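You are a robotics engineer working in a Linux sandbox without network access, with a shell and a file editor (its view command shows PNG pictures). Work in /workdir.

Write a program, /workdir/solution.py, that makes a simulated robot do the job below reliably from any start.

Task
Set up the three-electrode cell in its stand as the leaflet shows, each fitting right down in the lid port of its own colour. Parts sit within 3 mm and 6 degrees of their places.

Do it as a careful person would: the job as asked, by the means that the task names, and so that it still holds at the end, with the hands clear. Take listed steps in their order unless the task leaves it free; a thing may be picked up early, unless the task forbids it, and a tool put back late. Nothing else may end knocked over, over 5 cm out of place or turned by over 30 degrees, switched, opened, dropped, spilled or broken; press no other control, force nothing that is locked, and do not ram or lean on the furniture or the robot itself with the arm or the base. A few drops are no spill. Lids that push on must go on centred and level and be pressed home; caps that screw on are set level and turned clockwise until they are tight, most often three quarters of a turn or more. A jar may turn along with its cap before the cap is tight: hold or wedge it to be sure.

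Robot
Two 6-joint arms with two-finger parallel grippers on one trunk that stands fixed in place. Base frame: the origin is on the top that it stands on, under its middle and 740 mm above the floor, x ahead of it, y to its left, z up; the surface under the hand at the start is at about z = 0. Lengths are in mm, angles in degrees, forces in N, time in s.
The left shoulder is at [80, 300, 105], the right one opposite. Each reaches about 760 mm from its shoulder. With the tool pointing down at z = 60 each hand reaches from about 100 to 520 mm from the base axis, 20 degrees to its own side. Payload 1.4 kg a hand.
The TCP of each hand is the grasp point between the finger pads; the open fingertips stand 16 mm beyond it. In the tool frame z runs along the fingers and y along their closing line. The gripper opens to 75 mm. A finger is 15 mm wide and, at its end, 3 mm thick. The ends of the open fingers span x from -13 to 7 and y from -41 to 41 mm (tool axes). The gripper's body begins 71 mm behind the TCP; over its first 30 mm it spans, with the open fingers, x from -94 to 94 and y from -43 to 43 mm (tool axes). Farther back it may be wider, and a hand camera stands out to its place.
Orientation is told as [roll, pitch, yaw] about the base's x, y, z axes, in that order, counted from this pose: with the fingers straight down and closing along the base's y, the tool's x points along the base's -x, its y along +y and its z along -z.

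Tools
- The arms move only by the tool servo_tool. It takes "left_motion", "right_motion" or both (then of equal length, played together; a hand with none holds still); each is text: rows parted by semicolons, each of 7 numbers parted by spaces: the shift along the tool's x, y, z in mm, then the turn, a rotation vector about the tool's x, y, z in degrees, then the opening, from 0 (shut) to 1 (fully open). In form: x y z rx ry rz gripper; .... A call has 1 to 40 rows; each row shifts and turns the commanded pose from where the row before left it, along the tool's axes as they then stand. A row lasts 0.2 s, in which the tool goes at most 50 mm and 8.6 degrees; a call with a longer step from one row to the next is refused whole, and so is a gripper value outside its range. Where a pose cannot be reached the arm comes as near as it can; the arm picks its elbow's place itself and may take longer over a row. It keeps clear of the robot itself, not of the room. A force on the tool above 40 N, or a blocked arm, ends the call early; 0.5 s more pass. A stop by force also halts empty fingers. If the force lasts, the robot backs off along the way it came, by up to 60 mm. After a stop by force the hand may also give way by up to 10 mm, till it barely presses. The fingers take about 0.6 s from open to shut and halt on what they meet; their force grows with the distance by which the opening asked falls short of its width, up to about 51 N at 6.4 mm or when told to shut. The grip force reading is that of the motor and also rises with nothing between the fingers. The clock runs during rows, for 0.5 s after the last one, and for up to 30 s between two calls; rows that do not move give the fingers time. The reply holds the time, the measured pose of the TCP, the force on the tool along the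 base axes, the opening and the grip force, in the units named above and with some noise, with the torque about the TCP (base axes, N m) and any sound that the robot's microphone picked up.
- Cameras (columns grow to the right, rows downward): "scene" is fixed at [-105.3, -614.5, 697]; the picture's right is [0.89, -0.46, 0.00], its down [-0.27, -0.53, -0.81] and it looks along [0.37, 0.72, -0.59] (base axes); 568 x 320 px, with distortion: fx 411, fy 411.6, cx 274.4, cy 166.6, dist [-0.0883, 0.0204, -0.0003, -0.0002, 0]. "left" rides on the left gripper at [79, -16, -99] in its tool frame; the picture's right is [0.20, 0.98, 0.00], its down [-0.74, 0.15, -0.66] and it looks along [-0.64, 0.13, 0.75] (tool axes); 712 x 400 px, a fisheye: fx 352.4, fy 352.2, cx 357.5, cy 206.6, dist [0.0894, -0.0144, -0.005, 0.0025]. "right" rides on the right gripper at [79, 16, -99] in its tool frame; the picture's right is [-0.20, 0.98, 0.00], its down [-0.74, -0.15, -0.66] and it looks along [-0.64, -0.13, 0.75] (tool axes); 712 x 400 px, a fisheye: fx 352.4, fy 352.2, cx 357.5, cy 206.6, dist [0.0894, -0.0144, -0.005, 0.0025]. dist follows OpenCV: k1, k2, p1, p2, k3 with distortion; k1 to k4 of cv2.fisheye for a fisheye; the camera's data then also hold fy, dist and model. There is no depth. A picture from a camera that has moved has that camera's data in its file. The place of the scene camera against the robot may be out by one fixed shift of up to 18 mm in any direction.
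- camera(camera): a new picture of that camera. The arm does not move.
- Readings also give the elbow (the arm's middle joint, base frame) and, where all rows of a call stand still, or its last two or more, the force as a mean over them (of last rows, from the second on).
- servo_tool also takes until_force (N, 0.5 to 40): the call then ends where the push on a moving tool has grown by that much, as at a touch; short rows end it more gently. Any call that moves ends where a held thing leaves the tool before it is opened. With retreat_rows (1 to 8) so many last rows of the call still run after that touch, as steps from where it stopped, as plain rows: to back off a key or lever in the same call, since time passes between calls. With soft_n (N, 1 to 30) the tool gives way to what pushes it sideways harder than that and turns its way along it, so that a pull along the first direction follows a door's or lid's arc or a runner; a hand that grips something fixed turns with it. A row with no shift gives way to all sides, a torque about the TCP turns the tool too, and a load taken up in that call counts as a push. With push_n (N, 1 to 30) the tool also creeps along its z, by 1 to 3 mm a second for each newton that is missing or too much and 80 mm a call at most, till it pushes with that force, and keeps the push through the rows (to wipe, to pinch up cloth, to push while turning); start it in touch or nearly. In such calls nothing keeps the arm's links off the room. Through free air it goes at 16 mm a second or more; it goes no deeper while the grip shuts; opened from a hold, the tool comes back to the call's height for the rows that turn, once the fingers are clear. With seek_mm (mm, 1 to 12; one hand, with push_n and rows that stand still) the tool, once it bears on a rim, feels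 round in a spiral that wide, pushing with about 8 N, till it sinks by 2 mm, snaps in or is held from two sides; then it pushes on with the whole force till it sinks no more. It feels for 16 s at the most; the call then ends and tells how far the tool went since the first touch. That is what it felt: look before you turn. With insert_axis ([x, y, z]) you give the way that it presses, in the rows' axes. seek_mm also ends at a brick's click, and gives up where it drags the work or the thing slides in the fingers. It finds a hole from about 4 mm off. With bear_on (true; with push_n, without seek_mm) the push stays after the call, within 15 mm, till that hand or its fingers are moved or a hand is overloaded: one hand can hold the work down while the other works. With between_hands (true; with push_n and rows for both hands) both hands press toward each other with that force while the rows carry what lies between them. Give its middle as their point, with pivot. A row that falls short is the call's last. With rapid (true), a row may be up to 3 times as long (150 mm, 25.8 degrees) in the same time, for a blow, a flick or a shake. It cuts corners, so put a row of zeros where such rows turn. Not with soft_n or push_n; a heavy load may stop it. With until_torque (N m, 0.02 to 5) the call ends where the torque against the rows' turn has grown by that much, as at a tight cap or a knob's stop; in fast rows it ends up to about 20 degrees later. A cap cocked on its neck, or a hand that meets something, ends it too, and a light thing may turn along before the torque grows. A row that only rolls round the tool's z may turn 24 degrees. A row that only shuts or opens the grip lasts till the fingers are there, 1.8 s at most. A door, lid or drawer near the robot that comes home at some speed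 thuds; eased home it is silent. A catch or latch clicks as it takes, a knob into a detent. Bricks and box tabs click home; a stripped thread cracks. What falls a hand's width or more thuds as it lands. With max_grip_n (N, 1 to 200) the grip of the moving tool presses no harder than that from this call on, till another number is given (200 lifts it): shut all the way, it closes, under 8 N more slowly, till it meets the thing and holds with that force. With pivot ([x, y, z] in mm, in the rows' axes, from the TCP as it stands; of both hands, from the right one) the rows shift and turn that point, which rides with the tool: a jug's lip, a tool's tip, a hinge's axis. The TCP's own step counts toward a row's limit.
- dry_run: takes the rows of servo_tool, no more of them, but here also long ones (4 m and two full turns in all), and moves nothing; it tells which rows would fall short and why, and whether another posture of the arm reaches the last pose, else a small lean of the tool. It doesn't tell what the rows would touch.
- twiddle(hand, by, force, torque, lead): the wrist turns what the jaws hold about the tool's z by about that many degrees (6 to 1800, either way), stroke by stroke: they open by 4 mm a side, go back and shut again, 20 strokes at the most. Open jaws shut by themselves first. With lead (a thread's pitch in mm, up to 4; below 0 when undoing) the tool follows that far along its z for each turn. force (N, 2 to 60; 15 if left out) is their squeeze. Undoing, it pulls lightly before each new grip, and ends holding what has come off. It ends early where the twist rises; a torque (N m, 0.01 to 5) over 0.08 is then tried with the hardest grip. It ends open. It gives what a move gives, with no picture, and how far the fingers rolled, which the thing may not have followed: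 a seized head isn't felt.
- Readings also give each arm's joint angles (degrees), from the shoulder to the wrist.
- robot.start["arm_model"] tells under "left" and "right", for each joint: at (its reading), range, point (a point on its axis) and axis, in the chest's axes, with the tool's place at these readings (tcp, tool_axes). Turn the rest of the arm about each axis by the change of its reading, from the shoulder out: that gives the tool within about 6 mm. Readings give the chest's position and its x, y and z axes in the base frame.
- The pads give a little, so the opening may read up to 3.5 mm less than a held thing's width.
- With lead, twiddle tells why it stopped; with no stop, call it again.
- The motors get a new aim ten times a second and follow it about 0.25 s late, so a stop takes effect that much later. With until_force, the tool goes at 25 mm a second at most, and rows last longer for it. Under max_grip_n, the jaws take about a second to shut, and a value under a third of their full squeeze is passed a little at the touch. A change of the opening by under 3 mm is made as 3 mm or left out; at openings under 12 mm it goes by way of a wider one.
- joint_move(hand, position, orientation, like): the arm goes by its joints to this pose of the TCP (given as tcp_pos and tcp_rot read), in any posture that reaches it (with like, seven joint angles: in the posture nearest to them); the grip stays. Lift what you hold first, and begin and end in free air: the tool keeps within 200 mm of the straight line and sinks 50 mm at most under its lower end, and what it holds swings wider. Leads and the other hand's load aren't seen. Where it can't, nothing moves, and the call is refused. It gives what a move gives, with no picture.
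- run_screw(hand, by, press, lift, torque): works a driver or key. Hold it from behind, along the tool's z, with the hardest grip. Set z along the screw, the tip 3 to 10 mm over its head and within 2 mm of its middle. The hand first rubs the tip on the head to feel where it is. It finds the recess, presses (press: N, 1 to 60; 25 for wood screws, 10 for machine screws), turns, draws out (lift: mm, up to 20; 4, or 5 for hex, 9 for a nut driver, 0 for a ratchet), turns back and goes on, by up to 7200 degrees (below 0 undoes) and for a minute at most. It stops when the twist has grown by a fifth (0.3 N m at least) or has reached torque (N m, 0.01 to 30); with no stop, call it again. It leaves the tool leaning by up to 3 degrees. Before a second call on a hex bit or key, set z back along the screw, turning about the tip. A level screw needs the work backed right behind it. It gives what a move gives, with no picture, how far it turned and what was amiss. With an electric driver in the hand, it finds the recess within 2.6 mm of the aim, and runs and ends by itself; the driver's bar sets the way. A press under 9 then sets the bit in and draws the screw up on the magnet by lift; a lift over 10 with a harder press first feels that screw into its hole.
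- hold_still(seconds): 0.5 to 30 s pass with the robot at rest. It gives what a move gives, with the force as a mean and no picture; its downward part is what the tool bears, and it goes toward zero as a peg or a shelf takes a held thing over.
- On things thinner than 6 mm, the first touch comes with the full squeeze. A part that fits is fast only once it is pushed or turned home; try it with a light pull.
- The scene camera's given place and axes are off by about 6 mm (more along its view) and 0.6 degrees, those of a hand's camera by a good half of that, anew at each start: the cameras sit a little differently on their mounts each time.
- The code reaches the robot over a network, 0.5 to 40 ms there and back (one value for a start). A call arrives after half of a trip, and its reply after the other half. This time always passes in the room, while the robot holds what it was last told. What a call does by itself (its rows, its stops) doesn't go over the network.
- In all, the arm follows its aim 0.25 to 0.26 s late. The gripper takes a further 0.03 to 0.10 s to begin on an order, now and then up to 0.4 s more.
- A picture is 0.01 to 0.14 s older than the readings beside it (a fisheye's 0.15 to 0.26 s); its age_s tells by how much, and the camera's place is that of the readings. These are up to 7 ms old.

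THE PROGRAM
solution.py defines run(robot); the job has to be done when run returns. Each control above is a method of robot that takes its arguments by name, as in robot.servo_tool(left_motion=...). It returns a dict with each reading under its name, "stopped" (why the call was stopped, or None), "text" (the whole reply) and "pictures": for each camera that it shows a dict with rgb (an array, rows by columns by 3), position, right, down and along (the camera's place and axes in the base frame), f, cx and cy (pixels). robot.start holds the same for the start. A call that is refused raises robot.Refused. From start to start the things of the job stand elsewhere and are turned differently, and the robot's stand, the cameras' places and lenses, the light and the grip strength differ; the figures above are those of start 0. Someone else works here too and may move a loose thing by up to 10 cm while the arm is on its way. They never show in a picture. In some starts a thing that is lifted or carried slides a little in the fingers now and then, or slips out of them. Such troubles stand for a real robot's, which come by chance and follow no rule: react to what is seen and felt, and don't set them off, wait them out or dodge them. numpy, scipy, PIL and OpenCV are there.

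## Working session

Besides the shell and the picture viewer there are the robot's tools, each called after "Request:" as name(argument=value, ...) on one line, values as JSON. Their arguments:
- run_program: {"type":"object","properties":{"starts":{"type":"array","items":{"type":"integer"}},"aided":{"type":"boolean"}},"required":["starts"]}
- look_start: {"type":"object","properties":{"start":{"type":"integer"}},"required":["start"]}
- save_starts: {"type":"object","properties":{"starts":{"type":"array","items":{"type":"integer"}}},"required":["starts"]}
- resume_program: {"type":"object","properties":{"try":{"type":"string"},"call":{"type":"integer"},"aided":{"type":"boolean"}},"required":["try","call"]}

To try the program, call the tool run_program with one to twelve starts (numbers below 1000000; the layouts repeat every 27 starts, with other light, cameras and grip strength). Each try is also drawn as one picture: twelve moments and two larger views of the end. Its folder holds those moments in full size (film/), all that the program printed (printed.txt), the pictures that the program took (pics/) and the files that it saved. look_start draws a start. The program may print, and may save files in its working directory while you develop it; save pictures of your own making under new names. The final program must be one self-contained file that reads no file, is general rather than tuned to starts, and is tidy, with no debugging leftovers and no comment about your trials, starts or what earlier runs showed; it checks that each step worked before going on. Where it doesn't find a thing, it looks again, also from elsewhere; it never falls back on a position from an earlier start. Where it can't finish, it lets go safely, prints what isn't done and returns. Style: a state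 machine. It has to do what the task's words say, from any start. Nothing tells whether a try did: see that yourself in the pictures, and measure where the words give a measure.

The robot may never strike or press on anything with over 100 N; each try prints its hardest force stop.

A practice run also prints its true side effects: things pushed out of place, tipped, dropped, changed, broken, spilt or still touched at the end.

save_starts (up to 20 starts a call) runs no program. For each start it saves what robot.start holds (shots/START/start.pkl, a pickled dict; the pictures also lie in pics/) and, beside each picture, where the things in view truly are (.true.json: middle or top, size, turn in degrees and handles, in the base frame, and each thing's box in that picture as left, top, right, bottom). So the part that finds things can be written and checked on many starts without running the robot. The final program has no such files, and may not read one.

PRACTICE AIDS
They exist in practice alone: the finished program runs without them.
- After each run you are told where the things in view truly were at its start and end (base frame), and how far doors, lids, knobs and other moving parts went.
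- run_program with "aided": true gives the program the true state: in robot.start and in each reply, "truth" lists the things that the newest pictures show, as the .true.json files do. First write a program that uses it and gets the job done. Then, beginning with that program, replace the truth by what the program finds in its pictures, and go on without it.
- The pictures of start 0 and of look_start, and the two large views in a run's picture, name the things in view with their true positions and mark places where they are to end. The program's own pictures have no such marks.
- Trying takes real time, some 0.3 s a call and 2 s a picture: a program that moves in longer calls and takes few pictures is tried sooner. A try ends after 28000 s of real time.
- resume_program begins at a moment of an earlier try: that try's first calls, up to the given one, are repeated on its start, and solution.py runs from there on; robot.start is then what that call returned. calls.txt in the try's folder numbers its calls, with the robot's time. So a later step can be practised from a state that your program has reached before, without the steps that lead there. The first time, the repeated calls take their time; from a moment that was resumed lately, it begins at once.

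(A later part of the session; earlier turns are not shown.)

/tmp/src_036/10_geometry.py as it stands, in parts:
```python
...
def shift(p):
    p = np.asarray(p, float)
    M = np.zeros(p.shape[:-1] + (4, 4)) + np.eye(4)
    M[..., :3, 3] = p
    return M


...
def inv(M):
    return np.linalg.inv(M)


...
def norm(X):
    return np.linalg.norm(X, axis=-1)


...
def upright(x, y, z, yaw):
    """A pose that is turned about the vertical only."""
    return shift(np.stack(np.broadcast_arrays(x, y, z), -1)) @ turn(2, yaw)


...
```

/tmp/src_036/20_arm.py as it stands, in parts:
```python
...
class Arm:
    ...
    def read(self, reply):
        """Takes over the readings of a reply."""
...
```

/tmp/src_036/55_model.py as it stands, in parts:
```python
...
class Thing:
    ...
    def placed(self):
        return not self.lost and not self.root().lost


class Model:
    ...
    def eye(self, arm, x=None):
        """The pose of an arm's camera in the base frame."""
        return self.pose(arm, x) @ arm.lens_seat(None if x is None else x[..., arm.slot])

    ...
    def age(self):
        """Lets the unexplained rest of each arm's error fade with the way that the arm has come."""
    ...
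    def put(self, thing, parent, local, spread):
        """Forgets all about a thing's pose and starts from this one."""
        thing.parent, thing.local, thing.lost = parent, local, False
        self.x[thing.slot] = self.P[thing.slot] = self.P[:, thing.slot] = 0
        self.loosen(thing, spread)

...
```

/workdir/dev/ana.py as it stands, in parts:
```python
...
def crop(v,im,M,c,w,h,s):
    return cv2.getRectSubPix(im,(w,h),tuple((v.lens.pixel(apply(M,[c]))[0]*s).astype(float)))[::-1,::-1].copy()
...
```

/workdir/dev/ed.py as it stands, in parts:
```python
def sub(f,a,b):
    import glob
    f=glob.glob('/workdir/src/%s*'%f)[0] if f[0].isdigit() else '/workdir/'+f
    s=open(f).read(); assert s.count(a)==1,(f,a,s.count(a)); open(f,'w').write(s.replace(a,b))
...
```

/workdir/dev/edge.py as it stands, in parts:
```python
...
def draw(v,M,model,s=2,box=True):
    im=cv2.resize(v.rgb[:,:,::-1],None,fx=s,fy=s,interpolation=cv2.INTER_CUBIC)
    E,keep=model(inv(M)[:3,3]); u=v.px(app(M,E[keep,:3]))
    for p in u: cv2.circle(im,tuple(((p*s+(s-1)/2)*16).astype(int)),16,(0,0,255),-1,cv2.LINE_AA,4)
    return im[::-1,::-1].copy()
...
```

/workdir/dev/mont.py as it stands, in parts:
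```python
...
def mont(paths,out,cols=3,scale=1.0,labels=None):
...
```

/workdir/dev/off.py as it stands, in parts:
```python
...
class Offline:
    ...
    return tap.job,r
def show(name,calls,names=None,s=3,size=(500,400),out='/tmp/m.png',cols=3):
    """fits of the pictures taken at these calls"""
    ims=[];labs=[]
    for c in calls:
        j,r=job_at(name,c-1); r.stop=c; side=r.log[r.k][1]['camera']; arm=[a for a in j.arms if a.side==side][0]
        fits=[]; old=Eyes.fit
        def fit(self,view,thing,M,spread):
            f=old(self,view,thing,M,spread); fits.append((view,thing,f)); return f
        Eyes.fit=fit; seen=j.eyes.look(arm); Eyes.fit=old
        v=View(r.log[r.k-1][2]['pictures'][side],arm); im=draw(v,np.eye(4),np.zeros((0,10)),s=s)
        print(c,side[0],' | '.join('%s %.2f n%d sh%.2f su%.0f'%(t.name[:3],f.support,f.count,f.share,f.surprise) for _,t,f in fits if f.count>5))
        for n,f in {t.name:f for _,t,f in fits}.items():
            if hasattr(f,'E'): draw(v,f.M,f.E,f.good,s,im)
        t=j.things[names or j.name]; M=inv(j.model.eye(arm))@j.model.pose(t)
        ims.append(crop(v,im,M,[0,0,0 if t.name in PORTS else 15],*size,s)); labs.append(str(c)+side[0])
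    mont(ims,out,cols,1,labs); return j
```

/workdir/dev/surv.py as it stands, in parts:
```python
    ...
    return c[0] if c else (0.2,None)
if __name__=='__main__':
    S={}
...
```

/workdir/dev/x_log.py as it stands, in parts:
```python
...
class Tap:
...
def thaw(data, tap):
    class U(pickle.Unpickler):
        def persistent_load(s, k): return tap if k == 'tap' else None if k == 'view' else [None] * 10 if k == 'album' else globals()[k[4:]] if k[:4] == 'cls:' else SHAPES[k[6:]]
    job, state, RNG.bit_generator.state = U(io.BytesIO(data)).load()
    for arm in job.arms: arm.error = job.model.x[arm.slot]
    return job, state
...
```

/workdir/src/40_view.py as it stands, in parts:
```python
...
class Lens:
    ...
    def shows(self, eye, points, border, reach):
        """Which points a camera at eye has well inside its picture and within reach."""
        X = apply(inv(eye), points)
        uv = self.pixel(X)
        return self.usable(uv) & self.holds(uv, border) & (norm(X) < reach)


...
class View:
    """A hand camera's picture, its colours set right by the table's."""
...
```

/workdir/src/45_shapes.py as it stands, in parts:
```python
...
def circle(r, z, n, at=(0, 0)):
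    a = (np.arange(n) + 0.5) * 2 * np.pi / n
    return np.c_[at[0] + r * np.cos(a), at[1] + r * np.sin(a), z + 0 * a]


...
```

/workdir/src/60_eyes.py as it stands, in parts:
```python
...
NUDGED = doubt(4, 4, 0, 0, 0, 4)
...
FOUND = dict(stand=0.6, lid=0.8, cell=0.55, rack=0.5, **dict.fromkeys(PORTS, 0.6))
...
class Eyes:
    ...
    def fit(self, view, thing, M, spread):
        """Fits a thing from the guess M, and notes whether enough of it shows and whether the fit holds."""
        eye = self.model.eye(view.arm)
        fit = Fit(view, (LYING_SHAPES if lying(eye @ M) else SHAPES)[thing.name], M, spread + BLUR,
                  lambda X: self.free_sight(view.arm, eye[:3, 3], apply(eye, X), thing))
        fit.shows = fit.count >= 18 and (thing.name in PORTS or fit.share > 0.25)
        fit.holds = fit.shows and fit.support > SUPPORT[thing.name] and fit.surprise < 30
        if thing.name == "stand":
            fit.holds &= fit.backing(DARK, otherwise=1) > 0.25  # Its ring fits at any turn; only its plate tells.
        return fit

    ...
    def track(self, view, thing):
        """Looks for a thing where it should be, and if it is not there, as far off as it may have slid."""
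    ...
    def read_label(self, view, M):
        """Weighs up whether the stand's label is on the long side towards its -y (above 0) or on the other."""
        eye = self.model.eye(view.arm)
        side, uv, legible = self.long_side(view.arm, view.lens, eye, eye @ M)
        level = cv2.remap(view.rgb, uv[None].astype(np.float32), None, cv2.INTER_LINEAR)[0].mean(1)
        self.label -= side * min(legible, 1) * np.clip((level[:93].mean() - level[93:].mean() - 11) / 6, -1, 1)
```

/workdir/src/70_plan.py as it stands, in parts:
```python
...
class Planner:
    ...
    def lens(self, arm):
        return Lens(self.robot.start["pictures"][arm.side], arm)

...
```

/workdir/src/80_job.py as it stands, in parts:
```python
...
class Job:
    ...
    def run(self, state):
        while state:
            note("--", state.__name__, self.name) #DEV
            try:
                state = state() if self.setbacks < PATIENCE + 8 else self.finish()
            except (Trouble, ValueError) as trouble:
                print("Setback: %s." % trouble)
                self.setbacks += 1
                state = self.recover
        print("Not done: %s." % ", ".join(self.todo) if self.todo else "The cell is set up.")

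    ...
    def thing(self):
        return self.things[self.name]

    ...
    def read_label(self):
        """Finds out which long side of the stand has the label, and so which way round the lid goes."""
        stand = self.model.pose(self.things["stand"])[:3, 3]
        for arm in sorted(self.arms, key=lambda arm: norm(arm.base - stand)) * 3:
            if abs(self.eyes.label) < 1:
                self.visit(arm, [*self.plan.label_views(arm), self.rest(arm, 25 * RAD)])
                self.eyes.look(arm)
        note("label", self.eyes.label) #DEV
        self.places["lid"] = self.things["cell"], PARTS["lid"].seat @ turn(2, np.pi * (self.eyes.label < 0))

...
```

```bash
cd /workdir/dev; python3 - <<'E'
from ed import *
sub('60','''        self.label -= side * min(legible, 1) * np.clip((level[:93].mean() - level[93:].mean() - 11) / 6, -1, 1)
''','''        halves = np.array([level[:45].mean(), level[48:93].mean()]) - level[93:].mean()
        self.label -= side * min(legible, 1) * np.interp(halves, [-14, -8, 5, 17, 60, 75], [0, -1, -1, 1, 1, 0]).mean()
''')
sub('60','''        """Weighs up whether the stand's label is on the long side towards its -y (above 0) or on the other."""
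''','''        """Weighs up whether the stand's label is on the long side towards its -y (above 0) or on the other. Both its
        halves are a little lighter than the ends of that side; a greater contrast is something in the way."""
''')
sub('60','''        if thing.name == "stand":
            self.read_label(view, fit.M)
''','''        if thing.name == "stand" and all(self.things[name].placed() for name in FOUND):
            self.read_label(view, fit.M)
''')
sub('80','''            if abs(self.eyes.label) < 1:
''','''            if abs(self.eyes.label) < 1.8:
''')
E
cat ../src/20_arm.py ../src/30_room.py
```

```text
# ---------------------------------------------------------------- the arms

# From each joint to the next, the joints' axes, and which of the seven readings they are.
LINKS = np.array([[0, 0, 0], [20, 0, 105], [0, 0, 264], [-60, 0, 245], [0, 0, 74], [0, 0, 0.]])
AXES = (2, 1, 1, 1, 0, 2)
USED = [0, 1, 3, 4, 5, 6]
TOOL = np.array([44.1, 0, 166.3])
OPEN = 75.0
RUN_UP = 18
WRIST_LAG = 0.09
DRAG_PER_LOAD = np.array([0, 0.4, 0, 0.7, 1.5, 0])
# The links as balls: x, y, z, radius.
LINK_BALLS = {
    0: [(0, 0, 35, 48), (20, 0, 105, 50)],
    1: [(0, 0, z, 40) for z in (60, 110, 160, 210)] + [(0, 0, 264, 46)],
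    2: [(-60, 0, z, 38) for z in (40, 90, 140, 190, 245)],
    3: [(-35, 0, 35, 36), (-60, 0, 74, 42)],
}
# Cuts through a finger: z, near x, far x, thickness.
FINGER = np.array([[16, 6.7, -5.5, 2.8], [8, 7.2, -11.6, 3.9], [0, 7.6, -17.8, 5], [-10, 8, -25.4, 7.5],
                   [-22, 9, -35, 13], [-38, 10, -50, 20], [-58, 12, -75, 28]])
# Link, centre and mass in kg.
MASSES = ((1, (0, 0, 130), 1.2), (2, (-50, 0, 130), 1.0), (3, (-40, 0, 60), 0.45), (5, (0, 0, 70), 0.9))

# What sets the true arm apart from its readings: the base's pose, the joints' zeros, their play and their give under
# load, the camera's seat, and a rest in the joints and at the tool that changes as the arm moves.
BASE, ZERO, PLAY, GIVE, SEAT, REST = (slice(k, k + 6) for k in range(0, 36, 6))
STRAY = slice(36, 39)
ERROR_UNITS = np.r_[UNITS, [RAD] * 18, UNITS, [RAD] * 6, 1, 1, 1]
ERROR_MEAN = ERROR_UNITS * np.r_[0, 0, 0, 0, -0.9, 0, [0] * 6, 0, 0.3, 0, 0.25, 0.2, 0,
                                 0, 0.04, 0.06, 0.3, 0.4, 0, [0] * 15]
ERROR_SIGMA = ERROR_UNITS * np.r_[20, 20, 12, 0.5, 0.6, 0.3, 1.2, 0.8, 1.2, 3.5, 3, 3, 0, 0.15, 0.1, 0.15, 0.15, 0.2,
                                  0, 0.05, 0.1, 0.4, 0.4, 0.4, 1.8, 1.8, 4.2, 0.35, 0.35, 0.35,
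                                  0.1, 0.1, 0.12, 0.2, 0.2, 0.2, 0.6, 0.6, 0.6]


class Arm:
    """One arm: its kinematics, its shape, and moves that make up for the friction of its joints."""

    def __init__(self, robot, side):
        self.robot, self.side, self.other = robot, side, None
        model = robot.start["arm_model"][side]
        self.mirror = model["axis"][0][2]
        self.base = np.array(model["point"][0]) * [1, 1, 0]
        ends = (np.array(model["range"])[USED].T - [0, 0, 0, 0, 90, 0]) * RAD
        ends[:, [0, 4, 5]] *= self.mirror
        self.ends = np.sort(ends, 0)
        self.low = np.maximum(self.ends[0], np.array([-115, -50, 32, -180, -180, -180]) * RAD)
        self.high = np.minimum(self.ends[1], np.array([115, 180, 180, 180, 180, 180]) * RAD)
        self.read(robot.start)
        self.mount = inv(self.tcp) @ camera_pose(robot.start["pictures"][side])
        self.error = ERROR_MEAN.copy()
        self.aim = self.tcp
        self.opening = min(self.width / OPEN, 1)
        self.sag = np.zeros(6)
        self.drag = np.array([0.45, 0.32, 0.85, 0.52, 0.55, 0.65]) * RAD
        self.doubt = np.tile(np.diag([0.5, 0.2]) ** 2, (6, 1, 1))

    def read(self, reply):
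        """Takes over the readings of a reply."""
        self.reply = reply #DEV
        self.tcp = shift(reply[self.side + "_tcp_pos"])
        rotation = Rotation.from_euler("xyz", reply[self.side + "_tcp_rot"], degrees=True)
        self.tcp[:3, :3] = rotation.as_matrix() * [-1, 1, -1]
        joints = (np.array(reply[self.side + "_joint angles"])[USED] - [0, 0, 0, 0, 90, 0]) * RAD
        joints[[0, 4, 5]] *= self.mirror
        solved = self.ik(self.tcp)
        self.q = solved if np.abs(solved - joints).max() < RAD else joints
        self.width = reply[self.side + "_gripper_width"]
        self.force = np.array(reply[self.side + "_contact_force"]) #DEV

    def frames(self, q):
        """The frames of the six links and of the tool, as the readings have them."""
        M, out = shift(self.base), []
        for j in range(6):
            M = M @ shift(LINKS[j]) @ turn(AXES[j], q[..., j])
            out.append(M)
        return out + [M @ shift(TOOL)]

    def fk(self, q):
        return self.frames(q)[-1]

    def load(self, q):
        """The torque of the arm's weight on each joint, in N m."""
        frames, load = self.frames(q), np.zeros(q.shape)
        for link, centre, mass in MASSES:
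            at = apply(frames[link], [centre])[..., 0, :]
            for j in range(1, link + 1):
                lever, axis = at - frames[j][..., :3, 3], frames[j][..., :3, AXES[j]]
                load[..., j] += 0.00981 * mass * (lever[..., 0] * axis[..., 1] - lever[..., 1] * axis[..., 0])
        return load

    def true_frames(self, q, error=None):
        """Where the links and the tool really are at the readings q."""
        error = self.error if error is None else error
        load = self.load(q)
        bent = q + error[..., ZERO] + error[..., REST]
        bent = bent + error[..., PLAY] * np.tanh(load / 0.1) + error[..., GIVE] * load
        seat = shift(self.base + error[..., STRAY]) @ small(error[..., BASE]) @ shift(-self.base)
        return [seat @ M for M in self.frames(bent)]

    def hand(self, q=None):
        """Where the tool really is, now or at the readings q."""
        return self.true_frames(self.q if q is None else q)[-1]

    def lens_seat(self, error=None):
        """The camera's pose in the tool frame."""
        return self.mount @ small((self.error if error is None else error)[..., SEAT])

    def solve(self, T):
        """The readings at which the tool really is at T."""
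        aim = T
        for _ in range(4):
            q = self.ik(aim)
            aim = aim @ inv(self.hand(np.nan_to_num(q))) @ T
        return np.where(np.isnan(q), q, self.ik(aim))

    def ik(self, T):
        """Joint angles with the elbow up; NaN where the pose is out of reach."""
        R = T[..., :3, :3]
        wrist = T[..., :3, 3] - R @ TOOL - self.base
        pan = np.arctan2(wrist[..., 1], wrist[..., 0])
        R = turn(2, -pan)[..., :3, :3] @ R
        pitch = np.arctan2(R[..., 0, 2], R[..., 2, 2]) % (2 * np.pi)
        u = norm(wrist[..., :2]) - LINKS[1, 0] - LINKS[4, 2] * np.sin(pitch)
        v = wrist[..., 2] - LINKS[1, 2] - LINKS[4, 2] * np.cos(pitch)
        a, b = norm(LINKS[2:4])
        with np.errstate(invalid="ignore"):
            bend = np.arccos((u * u + v * v - a * a - b * b) / (2 * a * b))
        shoulder = np.arctan2(u, v) - np.arctan2(b * np.sin(bend), a + b * np.cos(bend))
        elbow = bend - np.arctan2(LINKS[3, 0], LINKS[3, 2])
        return np.stack([pan, shoulder, elbow, pitch - shoulder - elbow, -np.arcsin(np.clip(R[..., 1, 2], -1, 1)),
                         np.arctan2(R[..., 1, 0], R[..., 1, 1])], -1)

    def spare(self, q):
        """How far the joints are from their ends, in degrees, and the wrist from coming over the base."""
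        pitch = np.cumsum(q[..., 1:4], -1)
        radius = LINKS[1, 0] + np.sin(pitch) @ LINKS[2:5, 2] + np.cos(pitch) @ LINKS[2:5, 0]
        spare = np.minimum(np.minimum(q - self.low, self.high - q).min(-1) / RAD, (radius - 70) / 3)
        return np.nan_to_num(spare, nan=-99)

    def hand_balls(self, width):
        """The gripper as balls (x, y, z, radius) in the tool frame."""
        balls = [(-44, 0, z, 35) for z in (-170, -140, -110)]
        balls += [(x, y, -80, 21) for x in (-72, -44, -16) for y in (-28, 0, 28)]
        eye = self.mount[:3, 3]
        balls += [(*(eye + k * ([-15, 0, -125] - eye)), r) for k, r in ((0, 19), (0.3, 12), (0.55, 12), (0.8, 12))]
        for z, near, far, thick in FINGER:
            r = thick / 2
            for x in np.linspace(near - r, far + r, 2 if z > 10 else 3):
                balls += [(x, side * (width / 2 + r), min(z, 16 - r), r) for side in (-1, 1)]
        return np.array(balls, float)

    def balls(self, frames, in_hand):
        """The links and the balls that ride with the tool, in the base frame: centres and radii."""
        groups = [(frames[j], np.array(b, float)) for j, b in LINK_BALLS.items()] + [(frames[-1], in_hand)]
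        return (np.concatenate([apply(M, b[:, :3]) for M, b in groups], -2),
                np.concatenate([b[:, 3] for _, b in groups]))

    def hides(self, q, points, eyes, with_hand=True):
        """Which points the arm at the readings q hides from their eyes."""
        frames = self.true_frames(q)
        balls = self.hand_balls(self.width)
        centres, radii = self.balls(frames, balls[(balls[:, 3] > 8) & with_hand])
        way, to = (points - eyes)[:, None], centres - eyes[:, None]
        t = np.clip((way * to).sum(-1) / (way * way).sum(-1), 0, 1)
        hidden = (norm(t[..., None] * way - to) < radii).any(1)
        x, y, z = apply(inv(frames[-1]), points[:, None] - unit(way) * np.arange(1, 110, 2)[:, None]).T
        near, far, thick = (np.interp(-z, -FINGER[:, 0], FINGER[:, k]) for k in (1, 2, 3))
        inside = (z < 17) & (z > -75) & (x < near + 1) & (x > far - 1)
        inside &= np.abs(np.abs(y) - (self.width + thick) / 2 - 1) < thick / 2 + 0.5
        return hidden | inside.any(0) & with_hand

    def play(self, poses, **options):
        """Sends commanded poses, one to a row, or to several where the step is too long for one."""
        poses = np.concatenate([self.aim[None], poses])
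        steps = unsmall(inv(poses[:-1]) @ poses[1:]) / UNITS
        pieces = np.maximum(norm(steps[:, :3]) // 48, norm(steps[:, 3:]) // 8.4).astype(int)
        poses = np.concatenate([between(a, b, n + 2)[1:] for a, b, n in zip(poses, poses[1:], pieces)])
        for first in range(0, len(poses), 40):
            chunk = np.concatenate([self.aim[None], poses[first:first + 40]])
            steps = unsmall(inv(chunk[:-1]) @ chunk[1:]) / UNITS
            rows = "; ".join(" ".join("%.4f" % v for v in (*step, self.opening)) for step in steps)
            try:
                reply = self.robot.servo_tool(**{self.side + "_motion": rows}, **options)
            except self.robot.Refused as refusal:
                raise Trouble("a move of the %s arm was refused (%s)" % (self.side, refusal))
            self.read(reply)
            if norm(reply[self.other.side + "_tcp_pos"] - self.other.tcp[:3, 3]) > 0.8:
                self.other.read(reply)
            self.aim = chunk[-1]
            if reply["stopped"] or "out of reach" in reply["text"]:
                self.aim = self.fk(self.q + self.sag)
                self.doubt[:, 0, 0] += 0.5
                raise Trouble("the %s arm stopped short (%s)" % (self.side, reply["stopped"] or "out of reach"))

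    def paced(self, path, speed, dwell=0):
        """Rows along a dense line of joint angles at speed (mm/s), easing in and out, with dwell more at each point."""
        poses = self.fk(path)
        steps = unsmall(inv(poses[:-1]) @ poses[1:])
        rows = np.maximum(norm(steps[:, :3]) / (0.2 * speed), norm(steps[:, 3:]) / (min(7.5, 0.1 * speed) * RAD))
        along = np.r_[0, np.cumsum(rows + dwell + 1e-9)]
        count = int(np.ceil(along[-1]))
        pace = np.r_[0.35, 0.7, np.ones(count - 2), 0.7, 0.35] if count > 2 else np.ones(count)
        return np.transpose([np.interp(np.cumsum(pace) / pace.sum() * along[-1], along, joint) for joint in path.T])

    def follow(self, path, speed, free=True):
        """Runs along a dense line of joint angles and rests at its end. Each joint is led by its friction, and the
        slow wrist by its lag. A move that ends in free air teaches what the friction is."""
        start, goal = self.q, path[-1]
        path = np.vstack([start, path])
        edge, lead = start.copy(), np.zeros_like(path)
        for k in range(1, len(path)):
            moved = np.abs(path[k] - edge) > 0.06 * RAD
            lead[k] = np.where(moved, np.sign(path[k] - edge), lead[k - 1])
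            edge = np.where(moved, path[k], edge)
        if speed < 50:
            lead = np.where(lead != 0, lead, lead[np.argmax(lead != 0, 0), np.arange(6)])
        lead *= 1 + DRAG_PER_LOAD * np.abs(self.load(path))
        push = path + lead * self.drag
        if speed < 50:
            rows = [push[0], self.paced(push, speed)]
        else:
            ways = unit(np.diff(path, axis=0))
            rows = [self.paced(push, speed, 1.5 * norm(np.diff(ways, axis=0, prepend=ways[:1])))]
        rows = np.vstack(rows + [push[-1]] * 3 + [goal])
        rows[:-1, 3:] += WRIST_LAG / 0.2 * np.diff(rows[:, 3:], axis=0)
        self.play(self.fk(np.clip(rows + self.sag, self.ends[0] + 0.3 * RAD, self.ends[1] - 0.3 * RAD)))
        if free:
            self.learn(goal - self.q, lead[-1], np.abs(goal - start).max() / RAD)

    def learn(self, miss, way, travel):
        """Updates each joint's sag and friction from what it missed its goal by."""
        for j in np.flatnonzero(way):
            self.doubt[j] += np.diag([0.055 ** 2 + min(0.007 * travel, 0.2) ** 2, 0.01 ** 2])
            h = np.array([1, way[j]])
            gain = self.doubt[j] @ h / (h @ self.doubt[j] @ h + 0.3 ** 2)
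            self.doubt[j] -= np.outer(gain, h @ self.doubt[j])
            change = gain * np.clip(miss[j], -1.5 * RAD, 1.5 * RAD)
            self.sag[j] += change[0]
            self.drag[j] = np.clip(self.drag[j] + change[1], 0.05 * RAD, 2 * RAD)

    def slide(self, T, speed, free=True):
        """Takes the tool along a straight line to the true pose T."""
        here = self.hand()
        step = unsmall(inv(here) @ T) / UNITS
        path = self.solve(between(here, T, int(max(norm(step[:3]) / 3, norm(step[3:]))) + 2)[1:])
        if self.spare(path).min() < min(self.spare(self.q), 0) - 2:
            raise Trouble("the %s arm cannot reach there" % self.side)
        self.follow(path, speed, free)

    def stroke(self, T, point, axis, beyond=0):
        """Backs off against axis and runs in again, so that a point on the tool comes to rest where the tool at T has
        it, or passes there and goes on beyond. Joints start with a jerk, so each gets a run-up or is left alone."""
        line = self.solve(shift(np.r_[-RUN_UP, np.linspace(0, beyond, 6)][:, None] * axis) @ T)
        if self.spare(line).min() < -2:
            raise Trouble("the %s arm cannot reach there" % self.side)
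        goal, run = line[1].copy(), line[1] - line[0]
        tip = self.hand(goal + np.vstack([np.zeros(6), 1e-4 * np.eye(6)])) @ shift(point)
        J = (unsmall(inv(tip[0]) @ tip[1:]) * [1, 1, 1, 25, 25, 25]).T / 1e-4
        idle = np.abs(run) < 0.25 * RAD
        for still in (idle, idle & (np.arange(6) > 3), idle & False):
            change = np.where(still, self.q - goal, 0)
            change[~still] = np.linalg.lstsq(J[:, ~still], -J @ change, rcond=1e-3)[0]
            if norm(J @ change) < 0.35:
                break
        goal += change
        run = np.where(still, 0, np.where(idle, 1, np.sign(run)) * np.maximum(np.abs(run), RAD))
        path = goal - np.linspace(1, 0, 9)[1:, None] * run
        if beyond:
            path = np.vstack([path, goal + np.where(idle, 0, line[2:] - line[1])])
        self.follow(np.linspace(self.q, goal - run, 6)[1:], 60)
        self.follow(path, 25, free=not beyond)

    def grip(self, width, force=200):
        """Sets the jaws and waits for them."""
        self.opening = min(width / OPEN, 1)
        self.play(np.array([self.aim] * (8 if width == 0 else 4)), max_grip_n=force)


def camera_pose(picture):
    u, _, vt = np.linalg.svd(np.array([picture["right"], picture["down"], picture["along"]], float).T)
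    M = shift(picture["position"])
    M[:3, :3] = u @ vt
    return M


# ---------------------------------------------------------------- keeping clear

POLE = np.array([[0, 0, 35, 58]] + [[-0.15 * z, 0, z, 52] for z in range(90, 560, 50)], float)
CLUTTER = 150  # The height of whatever else may stand on the table.
FOLD = 75  # The robot lets no hand camera come nearer to its shoulder, going by the readings.


def block_gaps(blocks, points):
    """The distance of points from the nearest block (x, y, yaw, half length, half width, rounding, top)."""
    gap = np.full(points.shape[:-1], 999.0)
    for x, y, yaw, a, b, r, top in blocks:
        u, v = points[..., 0] - x, points[..., 1] - y
        c, s = np.cos(yaw), np.sin(yaw)
        side = np.hypot(np.maximum(np.abs(u * c + v * s) - a, 0), np.maximum(np.abs(v * c - u * s) - b, 0)) - r
        above = points[..., 2] - top
        gap = np.minimum(gap, np.where((side > 0) & (above > 0), np.hypot(side, above), np.maximum(side, above)))
    return gap


class Room:
    """What one arm must keep clear of: the table, blocks on it, walls, the camera pole and the other arm's balls.

    Outside the open areas, which are given as blocks too, it also stays above whatever else may stand on the table.
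    If there is a floor, the blocks that a part stands on, the fingertips may come close to it and to the table.
    """

    def __init__(self, arm, blocks, walls, others, in_hand, areas, floor=None):
        self.arm, self.blocks, self.in_hand, self.areas, self.floor = arm, blocks, in_hand, areas, floor
        self.walls, self.others = walls, np.vstack([POLE, others])

    def clearance(self, q):
        """The least gap around the arm for each row of joint angles."""
        if len(q) > 1000:
            return np.concatenate([self.clearance(q[k:k + 1000]) for k in range(0, len(q), 1000)])
        valid = self.arm.spare(q) > -1
        centres, radii = self.arm.balls(self.arm.true_frames(q[valid]), self.in_hand)
        foot, upper = len(LINK_BALLS[0]), len(LINK_BALLS[0]) + len(LINK_BALLS[1])
        hand = len(radii) - len(self.in_hand)
        ground = np.minimum(block_gaps(self.floor or [], centres[:, foot:]), centres[:, foot:, 2])
        leeway = 0 if self.floor is None else np.where(radii[foot:] < np.minimum(ground, 4), 10, 0)
        near = np.minimum(block_gaps(self.blocks, centres[:, foot:]), ground + leeway) - radii[foot:]
        low = np.maximum(centres[:, upper:, 2] - CLUTTER, -block_gaps(self.areas, centres[:, upper:])) - radii[upper:]
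        apart = distances(centres[:, foot:], self.others[:, :3]) - radii[foot:, None] - self.others[:, 3]
        own = distances(centres[:, hand:], centres[:, :upper]) - radii[hand:, None] - radii[:upper]
        wall = (self.walls[:, 2] - centres[..., :2] @ self.walls[:, :2].T).min(-1) - radii
        frames = self.arm.frames(q[valid])
        fold = norm((frames[-1] @ self.arm.mount - frames[1])[:, :3, 3]) - FOLD
        gap = np.full(len(q), -99.0)
        gap[valid] = np.min([near.min(1), low.min(1) + 10, apart.min((1, 2)) - 18, own.min((1, 2)) - 7, wall.min(1),
                             fold], 0)
        return gap

    def apart(self, q):
        """The least gap between the arm and the other arm."""
        centres, radii = self.arm.balls(self.arm.true_frames(q), self.in_hand)
        other = self.others[len(POLE):]
        return (distances(centres, other[:, :3]) - radii[:, None] - other[:, 3]).min((1, 2))

    def passable(self, a, b, margin):
        """Which of the straight lines in joint space from a to b are free."""
        a, b = np.broadcast_arrays(a, b)
        free = np.ones(len(a), bool)
        steps = int(np.abs(b - a).max(initial=0) / (2 * RAD)) + 2
        for part in (np.array([0.5]), np.linspace(0.1, 0.9, 6), np.linspace(0, 1, steps)):
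            k = np.flatnonzero(free)
            if len(k):
                q = a[k, None] + part[:, None] * (b[k] - a[k])[:, None]
                free[k] = self.clearance(q.reshape(-1, 6)).reshape(len(k), -1).min(1) > margin
        return free

    def route(self, start, goal, level=None):
        """A dense free line of joint angles. With level, a tool pose, the tool keeps that pose's lean on the way."""
        margin = min(20, self.clearance(np.array([start, goal])).min() - 1.5)
        corners = [start, goal] if self.passable(start[None], goal[None], margin)[0] else None
        for reach in (1, 0.5, 1.6, 0.5):
            corners = corners or self.detour(start, goal, margin, level, reach)
            margin = min(margin, max(0.7 * margin, 4))
        if not corners:
            raise Trouble("no free way for the %s arm" % self.arm.side)
        return np.concatenate([np.linspace(a, b, int(np.abs(b - a).max() / RAD) + 2)[1:]
                               for a, b in zip(corners, corners[1:])])

    def detour(self, start, goal, margin, level, reach):
        """The corners of a free way over one or two stops, or None. They lie near its ends or stray by about reach."""
        arm, n = self.arm, 600
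        ends = np.array([start, goal])
        if level is None:
            stops = ends[RNG.integers(0, 2, n)] + RNG.normal(0, 1, (n, 6)) * RNG.uniform(5, 35, (n, 1)) * reach * RAD
        else:
            T = arm.fk(start + RNG.choice([0, 0, 0.3, 0.5, 0.7, 1, 1], (n, 1)) * (goal - start))
            places = T[:, :3, 3] + RNG.normal(UP / 3, [1, 1, 0.6], (n, 3)) * RNG.uniform(10, 90, (n, 1)) * reach
            yaws = yaw_of(T) - yaw_of(level) + RNG.normal(0, 0.15, n)
            stops = arm.ik(shift(places) @ turn(2, yaws) @ shift(-level[:3, 3]) @ level)
        offsets = np.vstack([np.outer(np.arange(15, 150, 15), UP), circle(45 * reach, 0, 24)])
        near = arm.ik(shift(offsets)[:, None] @ arm.fk(ends)).reshape(-1, 6)
        stops = np.vstack([near, stops[np.argsort(effort(stops - start) + effort(stops - goal))]])
        stops = stops[arm.spare(stops) > 1]
        stops = stops[self.clearance(stops) > margin][:160]
        leave = stops[self.passable(start[None], stops, margin)]
        arrive = stops[self.passable(stops, goal[None], margin)]
        a, b = np.repeat(leave, len(arrive), 0), np.tile(arrive, (len(leave), 1))
        order = np.argsort(effort(a - start) + effort(a - b) + effort(b - goal))
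        for batch in order[:100], order[100::len(order) // 500 + 1]:
            free = batch[self.passable(a[batch], b[batch], margin)]
            if len(free):
                return [start, a[free[0]], b[free[0]], goal]
        return None


def distances(A, B):
    """The distances between all points of A and all points of B."""
    square = (A * A).sum(-1)[..., :, None] + (B * B).sum(-1)[..., None, :] - 2 * A @ np.swapaxes(B, -1, -2)
    return np.sqrt(np.maximum(square, 0))


def effort(change):
    """The size of a change of posture, in which the wrist counts for less."""
    return norm(change * [1, 1, 1, 0.6, 0.5, 0.3])
```

```bash
cd /workdir; cp -r src /tmp/src_038; ls runs | wc -l; for f in $(grep -l "held thing left" runs/*/printed.txt); do echo "$(basename $(dirname $f)): $(grep -E 'Setback|Not done|set up' $f | grep -v 'test:' | sed -e 's/Setback: //' -e 's/the [a-z]* arm stopped short (stopped in row.*held thing left.*/SLIP/' | tr '\n' ' ' | cut -c1-200)"; done; grep -l "slipped out" runs/*/printed.txt | head; for r in 025 026 027 028 029 030 031 032 033 034 035 036 037 038; do echo -n "$r:$(ls -d runs/${r}_* | wc -l) "; done
```

```text
179
025_start2009: the right arm stopped short (out of reach). SLIP the cell is not where it was. SLIP the lid is not where it was. The cell is set up. 
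027_start2014: the stand is not where it was. SLIP the lid is not where it was. the rack is not where it was. the red did not go in. the rack is not where it was. The cell is set up. 
028_start3026: SLIP the cell is not where it was. the cell is not to be found. the cell is not to be found. The cell is set up. 
032_start25: SLIP the cell is not where it was. the green is not where it was. The cell is set up. 
033_start15: the cell is not where it was. the cell is not where it was. SLIP the lid is not where it was. the lid is not where it was. 
033_start4: SLIP the cell is not where it was. the cell is not where it was. the cell is not to be found. the cell is not to be found. Not done: cell, lid, black, yellow, red, blue, green. 
034_start4050: SLIP the lid is not where it was. The cell is set up. 
034_start4066: SLIP the lid is not where it was. the yellow did not go in. the blue did not go in. The cell is set up. 
034_start4073: SLIP the cell is not where it was. no hand can carry the cell to its place. no hand can carry the cell to its place. no hand can carry the cell to its place. Not done: cell, lid, black, yellow, red, b
038_start3: the lid is not where it was. SLIP the lid is not where it was. The cell is set up. 
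025:7 026:9 027:8 028:9 029:1 030:5 031:6 032:8 033:12 034:10 035:0 036:12 037:12 038:8 ls: cannot access 'runs/035_*': No such file or directory
```

```bash
cd /workdir/dev; cat > t79.py <<'E'
from off import *
def pics(name,first,last_=999):
    r=Offline(name,0); last={}
    for k,(fn,kw,rep) in enumerate(r.log):
        if fn!='camera':
            for s in('left','right'):
                if s+'_tcp_pos' in rep: last[s]=rep
            continue
        c=k+1; sn=[s for s in r.snaps if s[0]<=c]
        if not first<=c<=last_: continue
        j,_=thaw(sn[-1][2],Tap(r))
        for a in j.arms:
            if a.side in last: a.read(last[a.side])
        arm=[a for a in j.arms if a.side==kw['camera']][0]; lid=j.things['lid']
        j.model.put(lid,None,upright(300,0,0,0),NUDGED); lid.lost=lid.fell=True
        v=View(rep['pictures'][arm.side],arm); j.model.age(); j.eyes.track(v,j.things['stand'])
        yield c,j,arm,v
UPS={'038_start23':(50,[280,-121],106),'038_start9':(40,[235,351],-129),'037_start18':(45,None,0)}
if __name__=='__main__':
    ims=[];labs=[]
    for name in '038_start23','038_start9':
        first,at,_=UPS[name]; n=0
        for c,j,arm,v in pics(name,first+6):
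            X=inv(j.model.eye(arm))@shift([*at,10])
            if v.lens.shows(j.model.eye(arm),circle(30,10,8,at),10,400).all():
                im=draw(v,np.eye(4),np.zeros((0,10)),s=3); ims.append(crop(v,im,X,[0,0,0],300,300,3)); labs.append('%d d%.0f'%(c,norm(X[:3,3]))); n+=1
                if n==4: break
    mont(ims,'/tmp/m.png',4,1,labs)
E
python3 t79.py; grep "LET GO" ../runs/037_start18/notes.txt ../runs/038_start9/notes.txt ../runs/038_start23/notes.txt; grep -n -E "^[0-9]+ (-- retrieve|Setback)" ../runs/037_start18/notes.txt ../runs/038_start9/notes.txt ../runs/038_start23/notes.txt | cut -c1-120 | head -20; sed -n 80,140p x_log.py
```

```text
../runs/037_start18/notes.txt:46    LET GO ('lid', 'carry', 10) of 19 [241.8, -271.0, 140.7] [([289.0, -197.0, 10.0], 180)]
../runs/038_start9/notes.txt:39    LET GO ('lid', 'carry', 9) of 22 [279.7, 310.8, 118.0] [([235.0, 351.0, 10.0], 180)]
../runs/038_start23/notes.txt:50    LET GO ('lid', 'carry', 11) of 19 [253.5, -254.2, 144.6] [([280.0, -121.0, 10.0], 180)]
../runs/037_start18/notes.txt:80:47 Setback: the right arm stopped short (test: let go).
../runs/037_start18/notes.txt:82:47 -- retrieve lid
../runs/037_start18/notes.txt:85:51 Setback: the lid is not where it was.
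../runs/037_start18/notes.txt:130:81 Setback: the lid is not to be found.
../runs/037_start18/notes.txt:175:111 Setback: the lid is not to be found.
../runs/037_start18/notes.txt:220:142 Setback: the lid is not to be found.
../runs/038_start9/notes.txt:90:40 Setback: the left arm stopped short (test: let go).
../runs/038_start9/notes.txt:92:40 -- retrieve lid
../runs/038_start9/notes.txt:95:44 Setback: the lid is not where it was.
../runs/038_start9/notes.txt:140:75 Setback: the lid is not to be found.
../runs/038_start9/notes.txt:185:105 Setback: the lid is not to be found.
../runs/038_start9/notes.txt:230:137 Setback: the lid is not to be found.
../runs/038_start23/notes.txt:85:51 Setback: the right arm stopped short (test: let go).
../runs/038_start23/notes.txt:87:51 -- retrieve lid
../runs/038_start23/notes.txt:90:55 Setback: the lid is not where it was.
../runs/038_start23/notes.txt:135:86 Setback: the lid is not to be found.
../runs/038_start23/notes.txt:180:118 Setback: the lid is not to be found.
../runs/038_start23/notes.txt:225:148 Setback: the lid is not to be found.
    return job, state
def run(robot, resume=None):
    tap = Tap(robot); t0 = time.time(); log = []; snaps = []; resume = resume or RESUME
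    def note(*w):
        log.append(' '.join(map(str, (tap.base + len(tap.log),) + w)))
        if w[0] == '--' and tap.drops and tap.drops[-1][0] == 'end' and tap.drops[-1][1] not in tap.job.todo: raise Early
        if w[0] == '--': tap.state = w[1]; tap.misplace(); snaps.append((tap.base + len(tap.log), w[1], freeze(tap.job, w[1])))
    globals()['note'] = note; globals()['print'] = lambda *w: (note(*w), builtins.print(*w))[0]
    look = Eyes.look
    def spy(self, arm):
        seen = look(self, arm); note('   look', arm.side[0], ' '.join(n[:3] + '-+'[int(v)] for n, v in seen.items())); return seen
    Eyes.look = spy
    oldfit = Eyes.fit
    def spyfit(self, view, thing, M, spread):
        f = oldfit(self, view, thing, M, spread)
        if isinstance(thing.parent, Arm) and f.count > 5: note('      fit', thing.name, '%.2f n%d su%.0f' % (f.support, f.count, f.surprise), (unsmall(inv(M) @ f.M) / UNITS).round(1))
        return f
    Eyes.fit = spyfit
    try:
        if resume:
            tap.start, _, old = pickle.load(open('/workdir/runs/%s/log.pkl' % resume[0], 'rb'))
            tap.base, _, data = [s for s in old if s[0] == resume[1]][0]
            tap.job, state = thaw(data, tap); tap.job.run(getattr(tap.job, resume[2] if len(resume) > 2 else state))
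        else:
            tap.job = Job(tap); tap.job.run(tap.job.survey)
    except Early:
        pass
    except Exception:
        print(traceback.format_exc()[-900:])
    Eyes.look, Eyes.fit = look, oldfit
    print('todo', tap.job.todo, 'calls', len(tap.log), 'pics', sum(c[0] == 'camera' for c in tap.log), 'real %.0f cpu %.0f' % (time.time() - t0, time.process_time()), 'MB %d' % (__import__('resource').getrusage(0).ru_maxrss / 1e3), {k[:3]: round(v) for k, v in tap.spent.items()})
    if type(robot).__name__ != 'Offline':
        open('notes.txt', 'w').write('\n'.join(log) + '\n'); pickle.dump((tap.start, (tap.base, tap.log), snaps), open('log.pkl', 'wb'))
    else: robot.notes = log
    return tap.job
```

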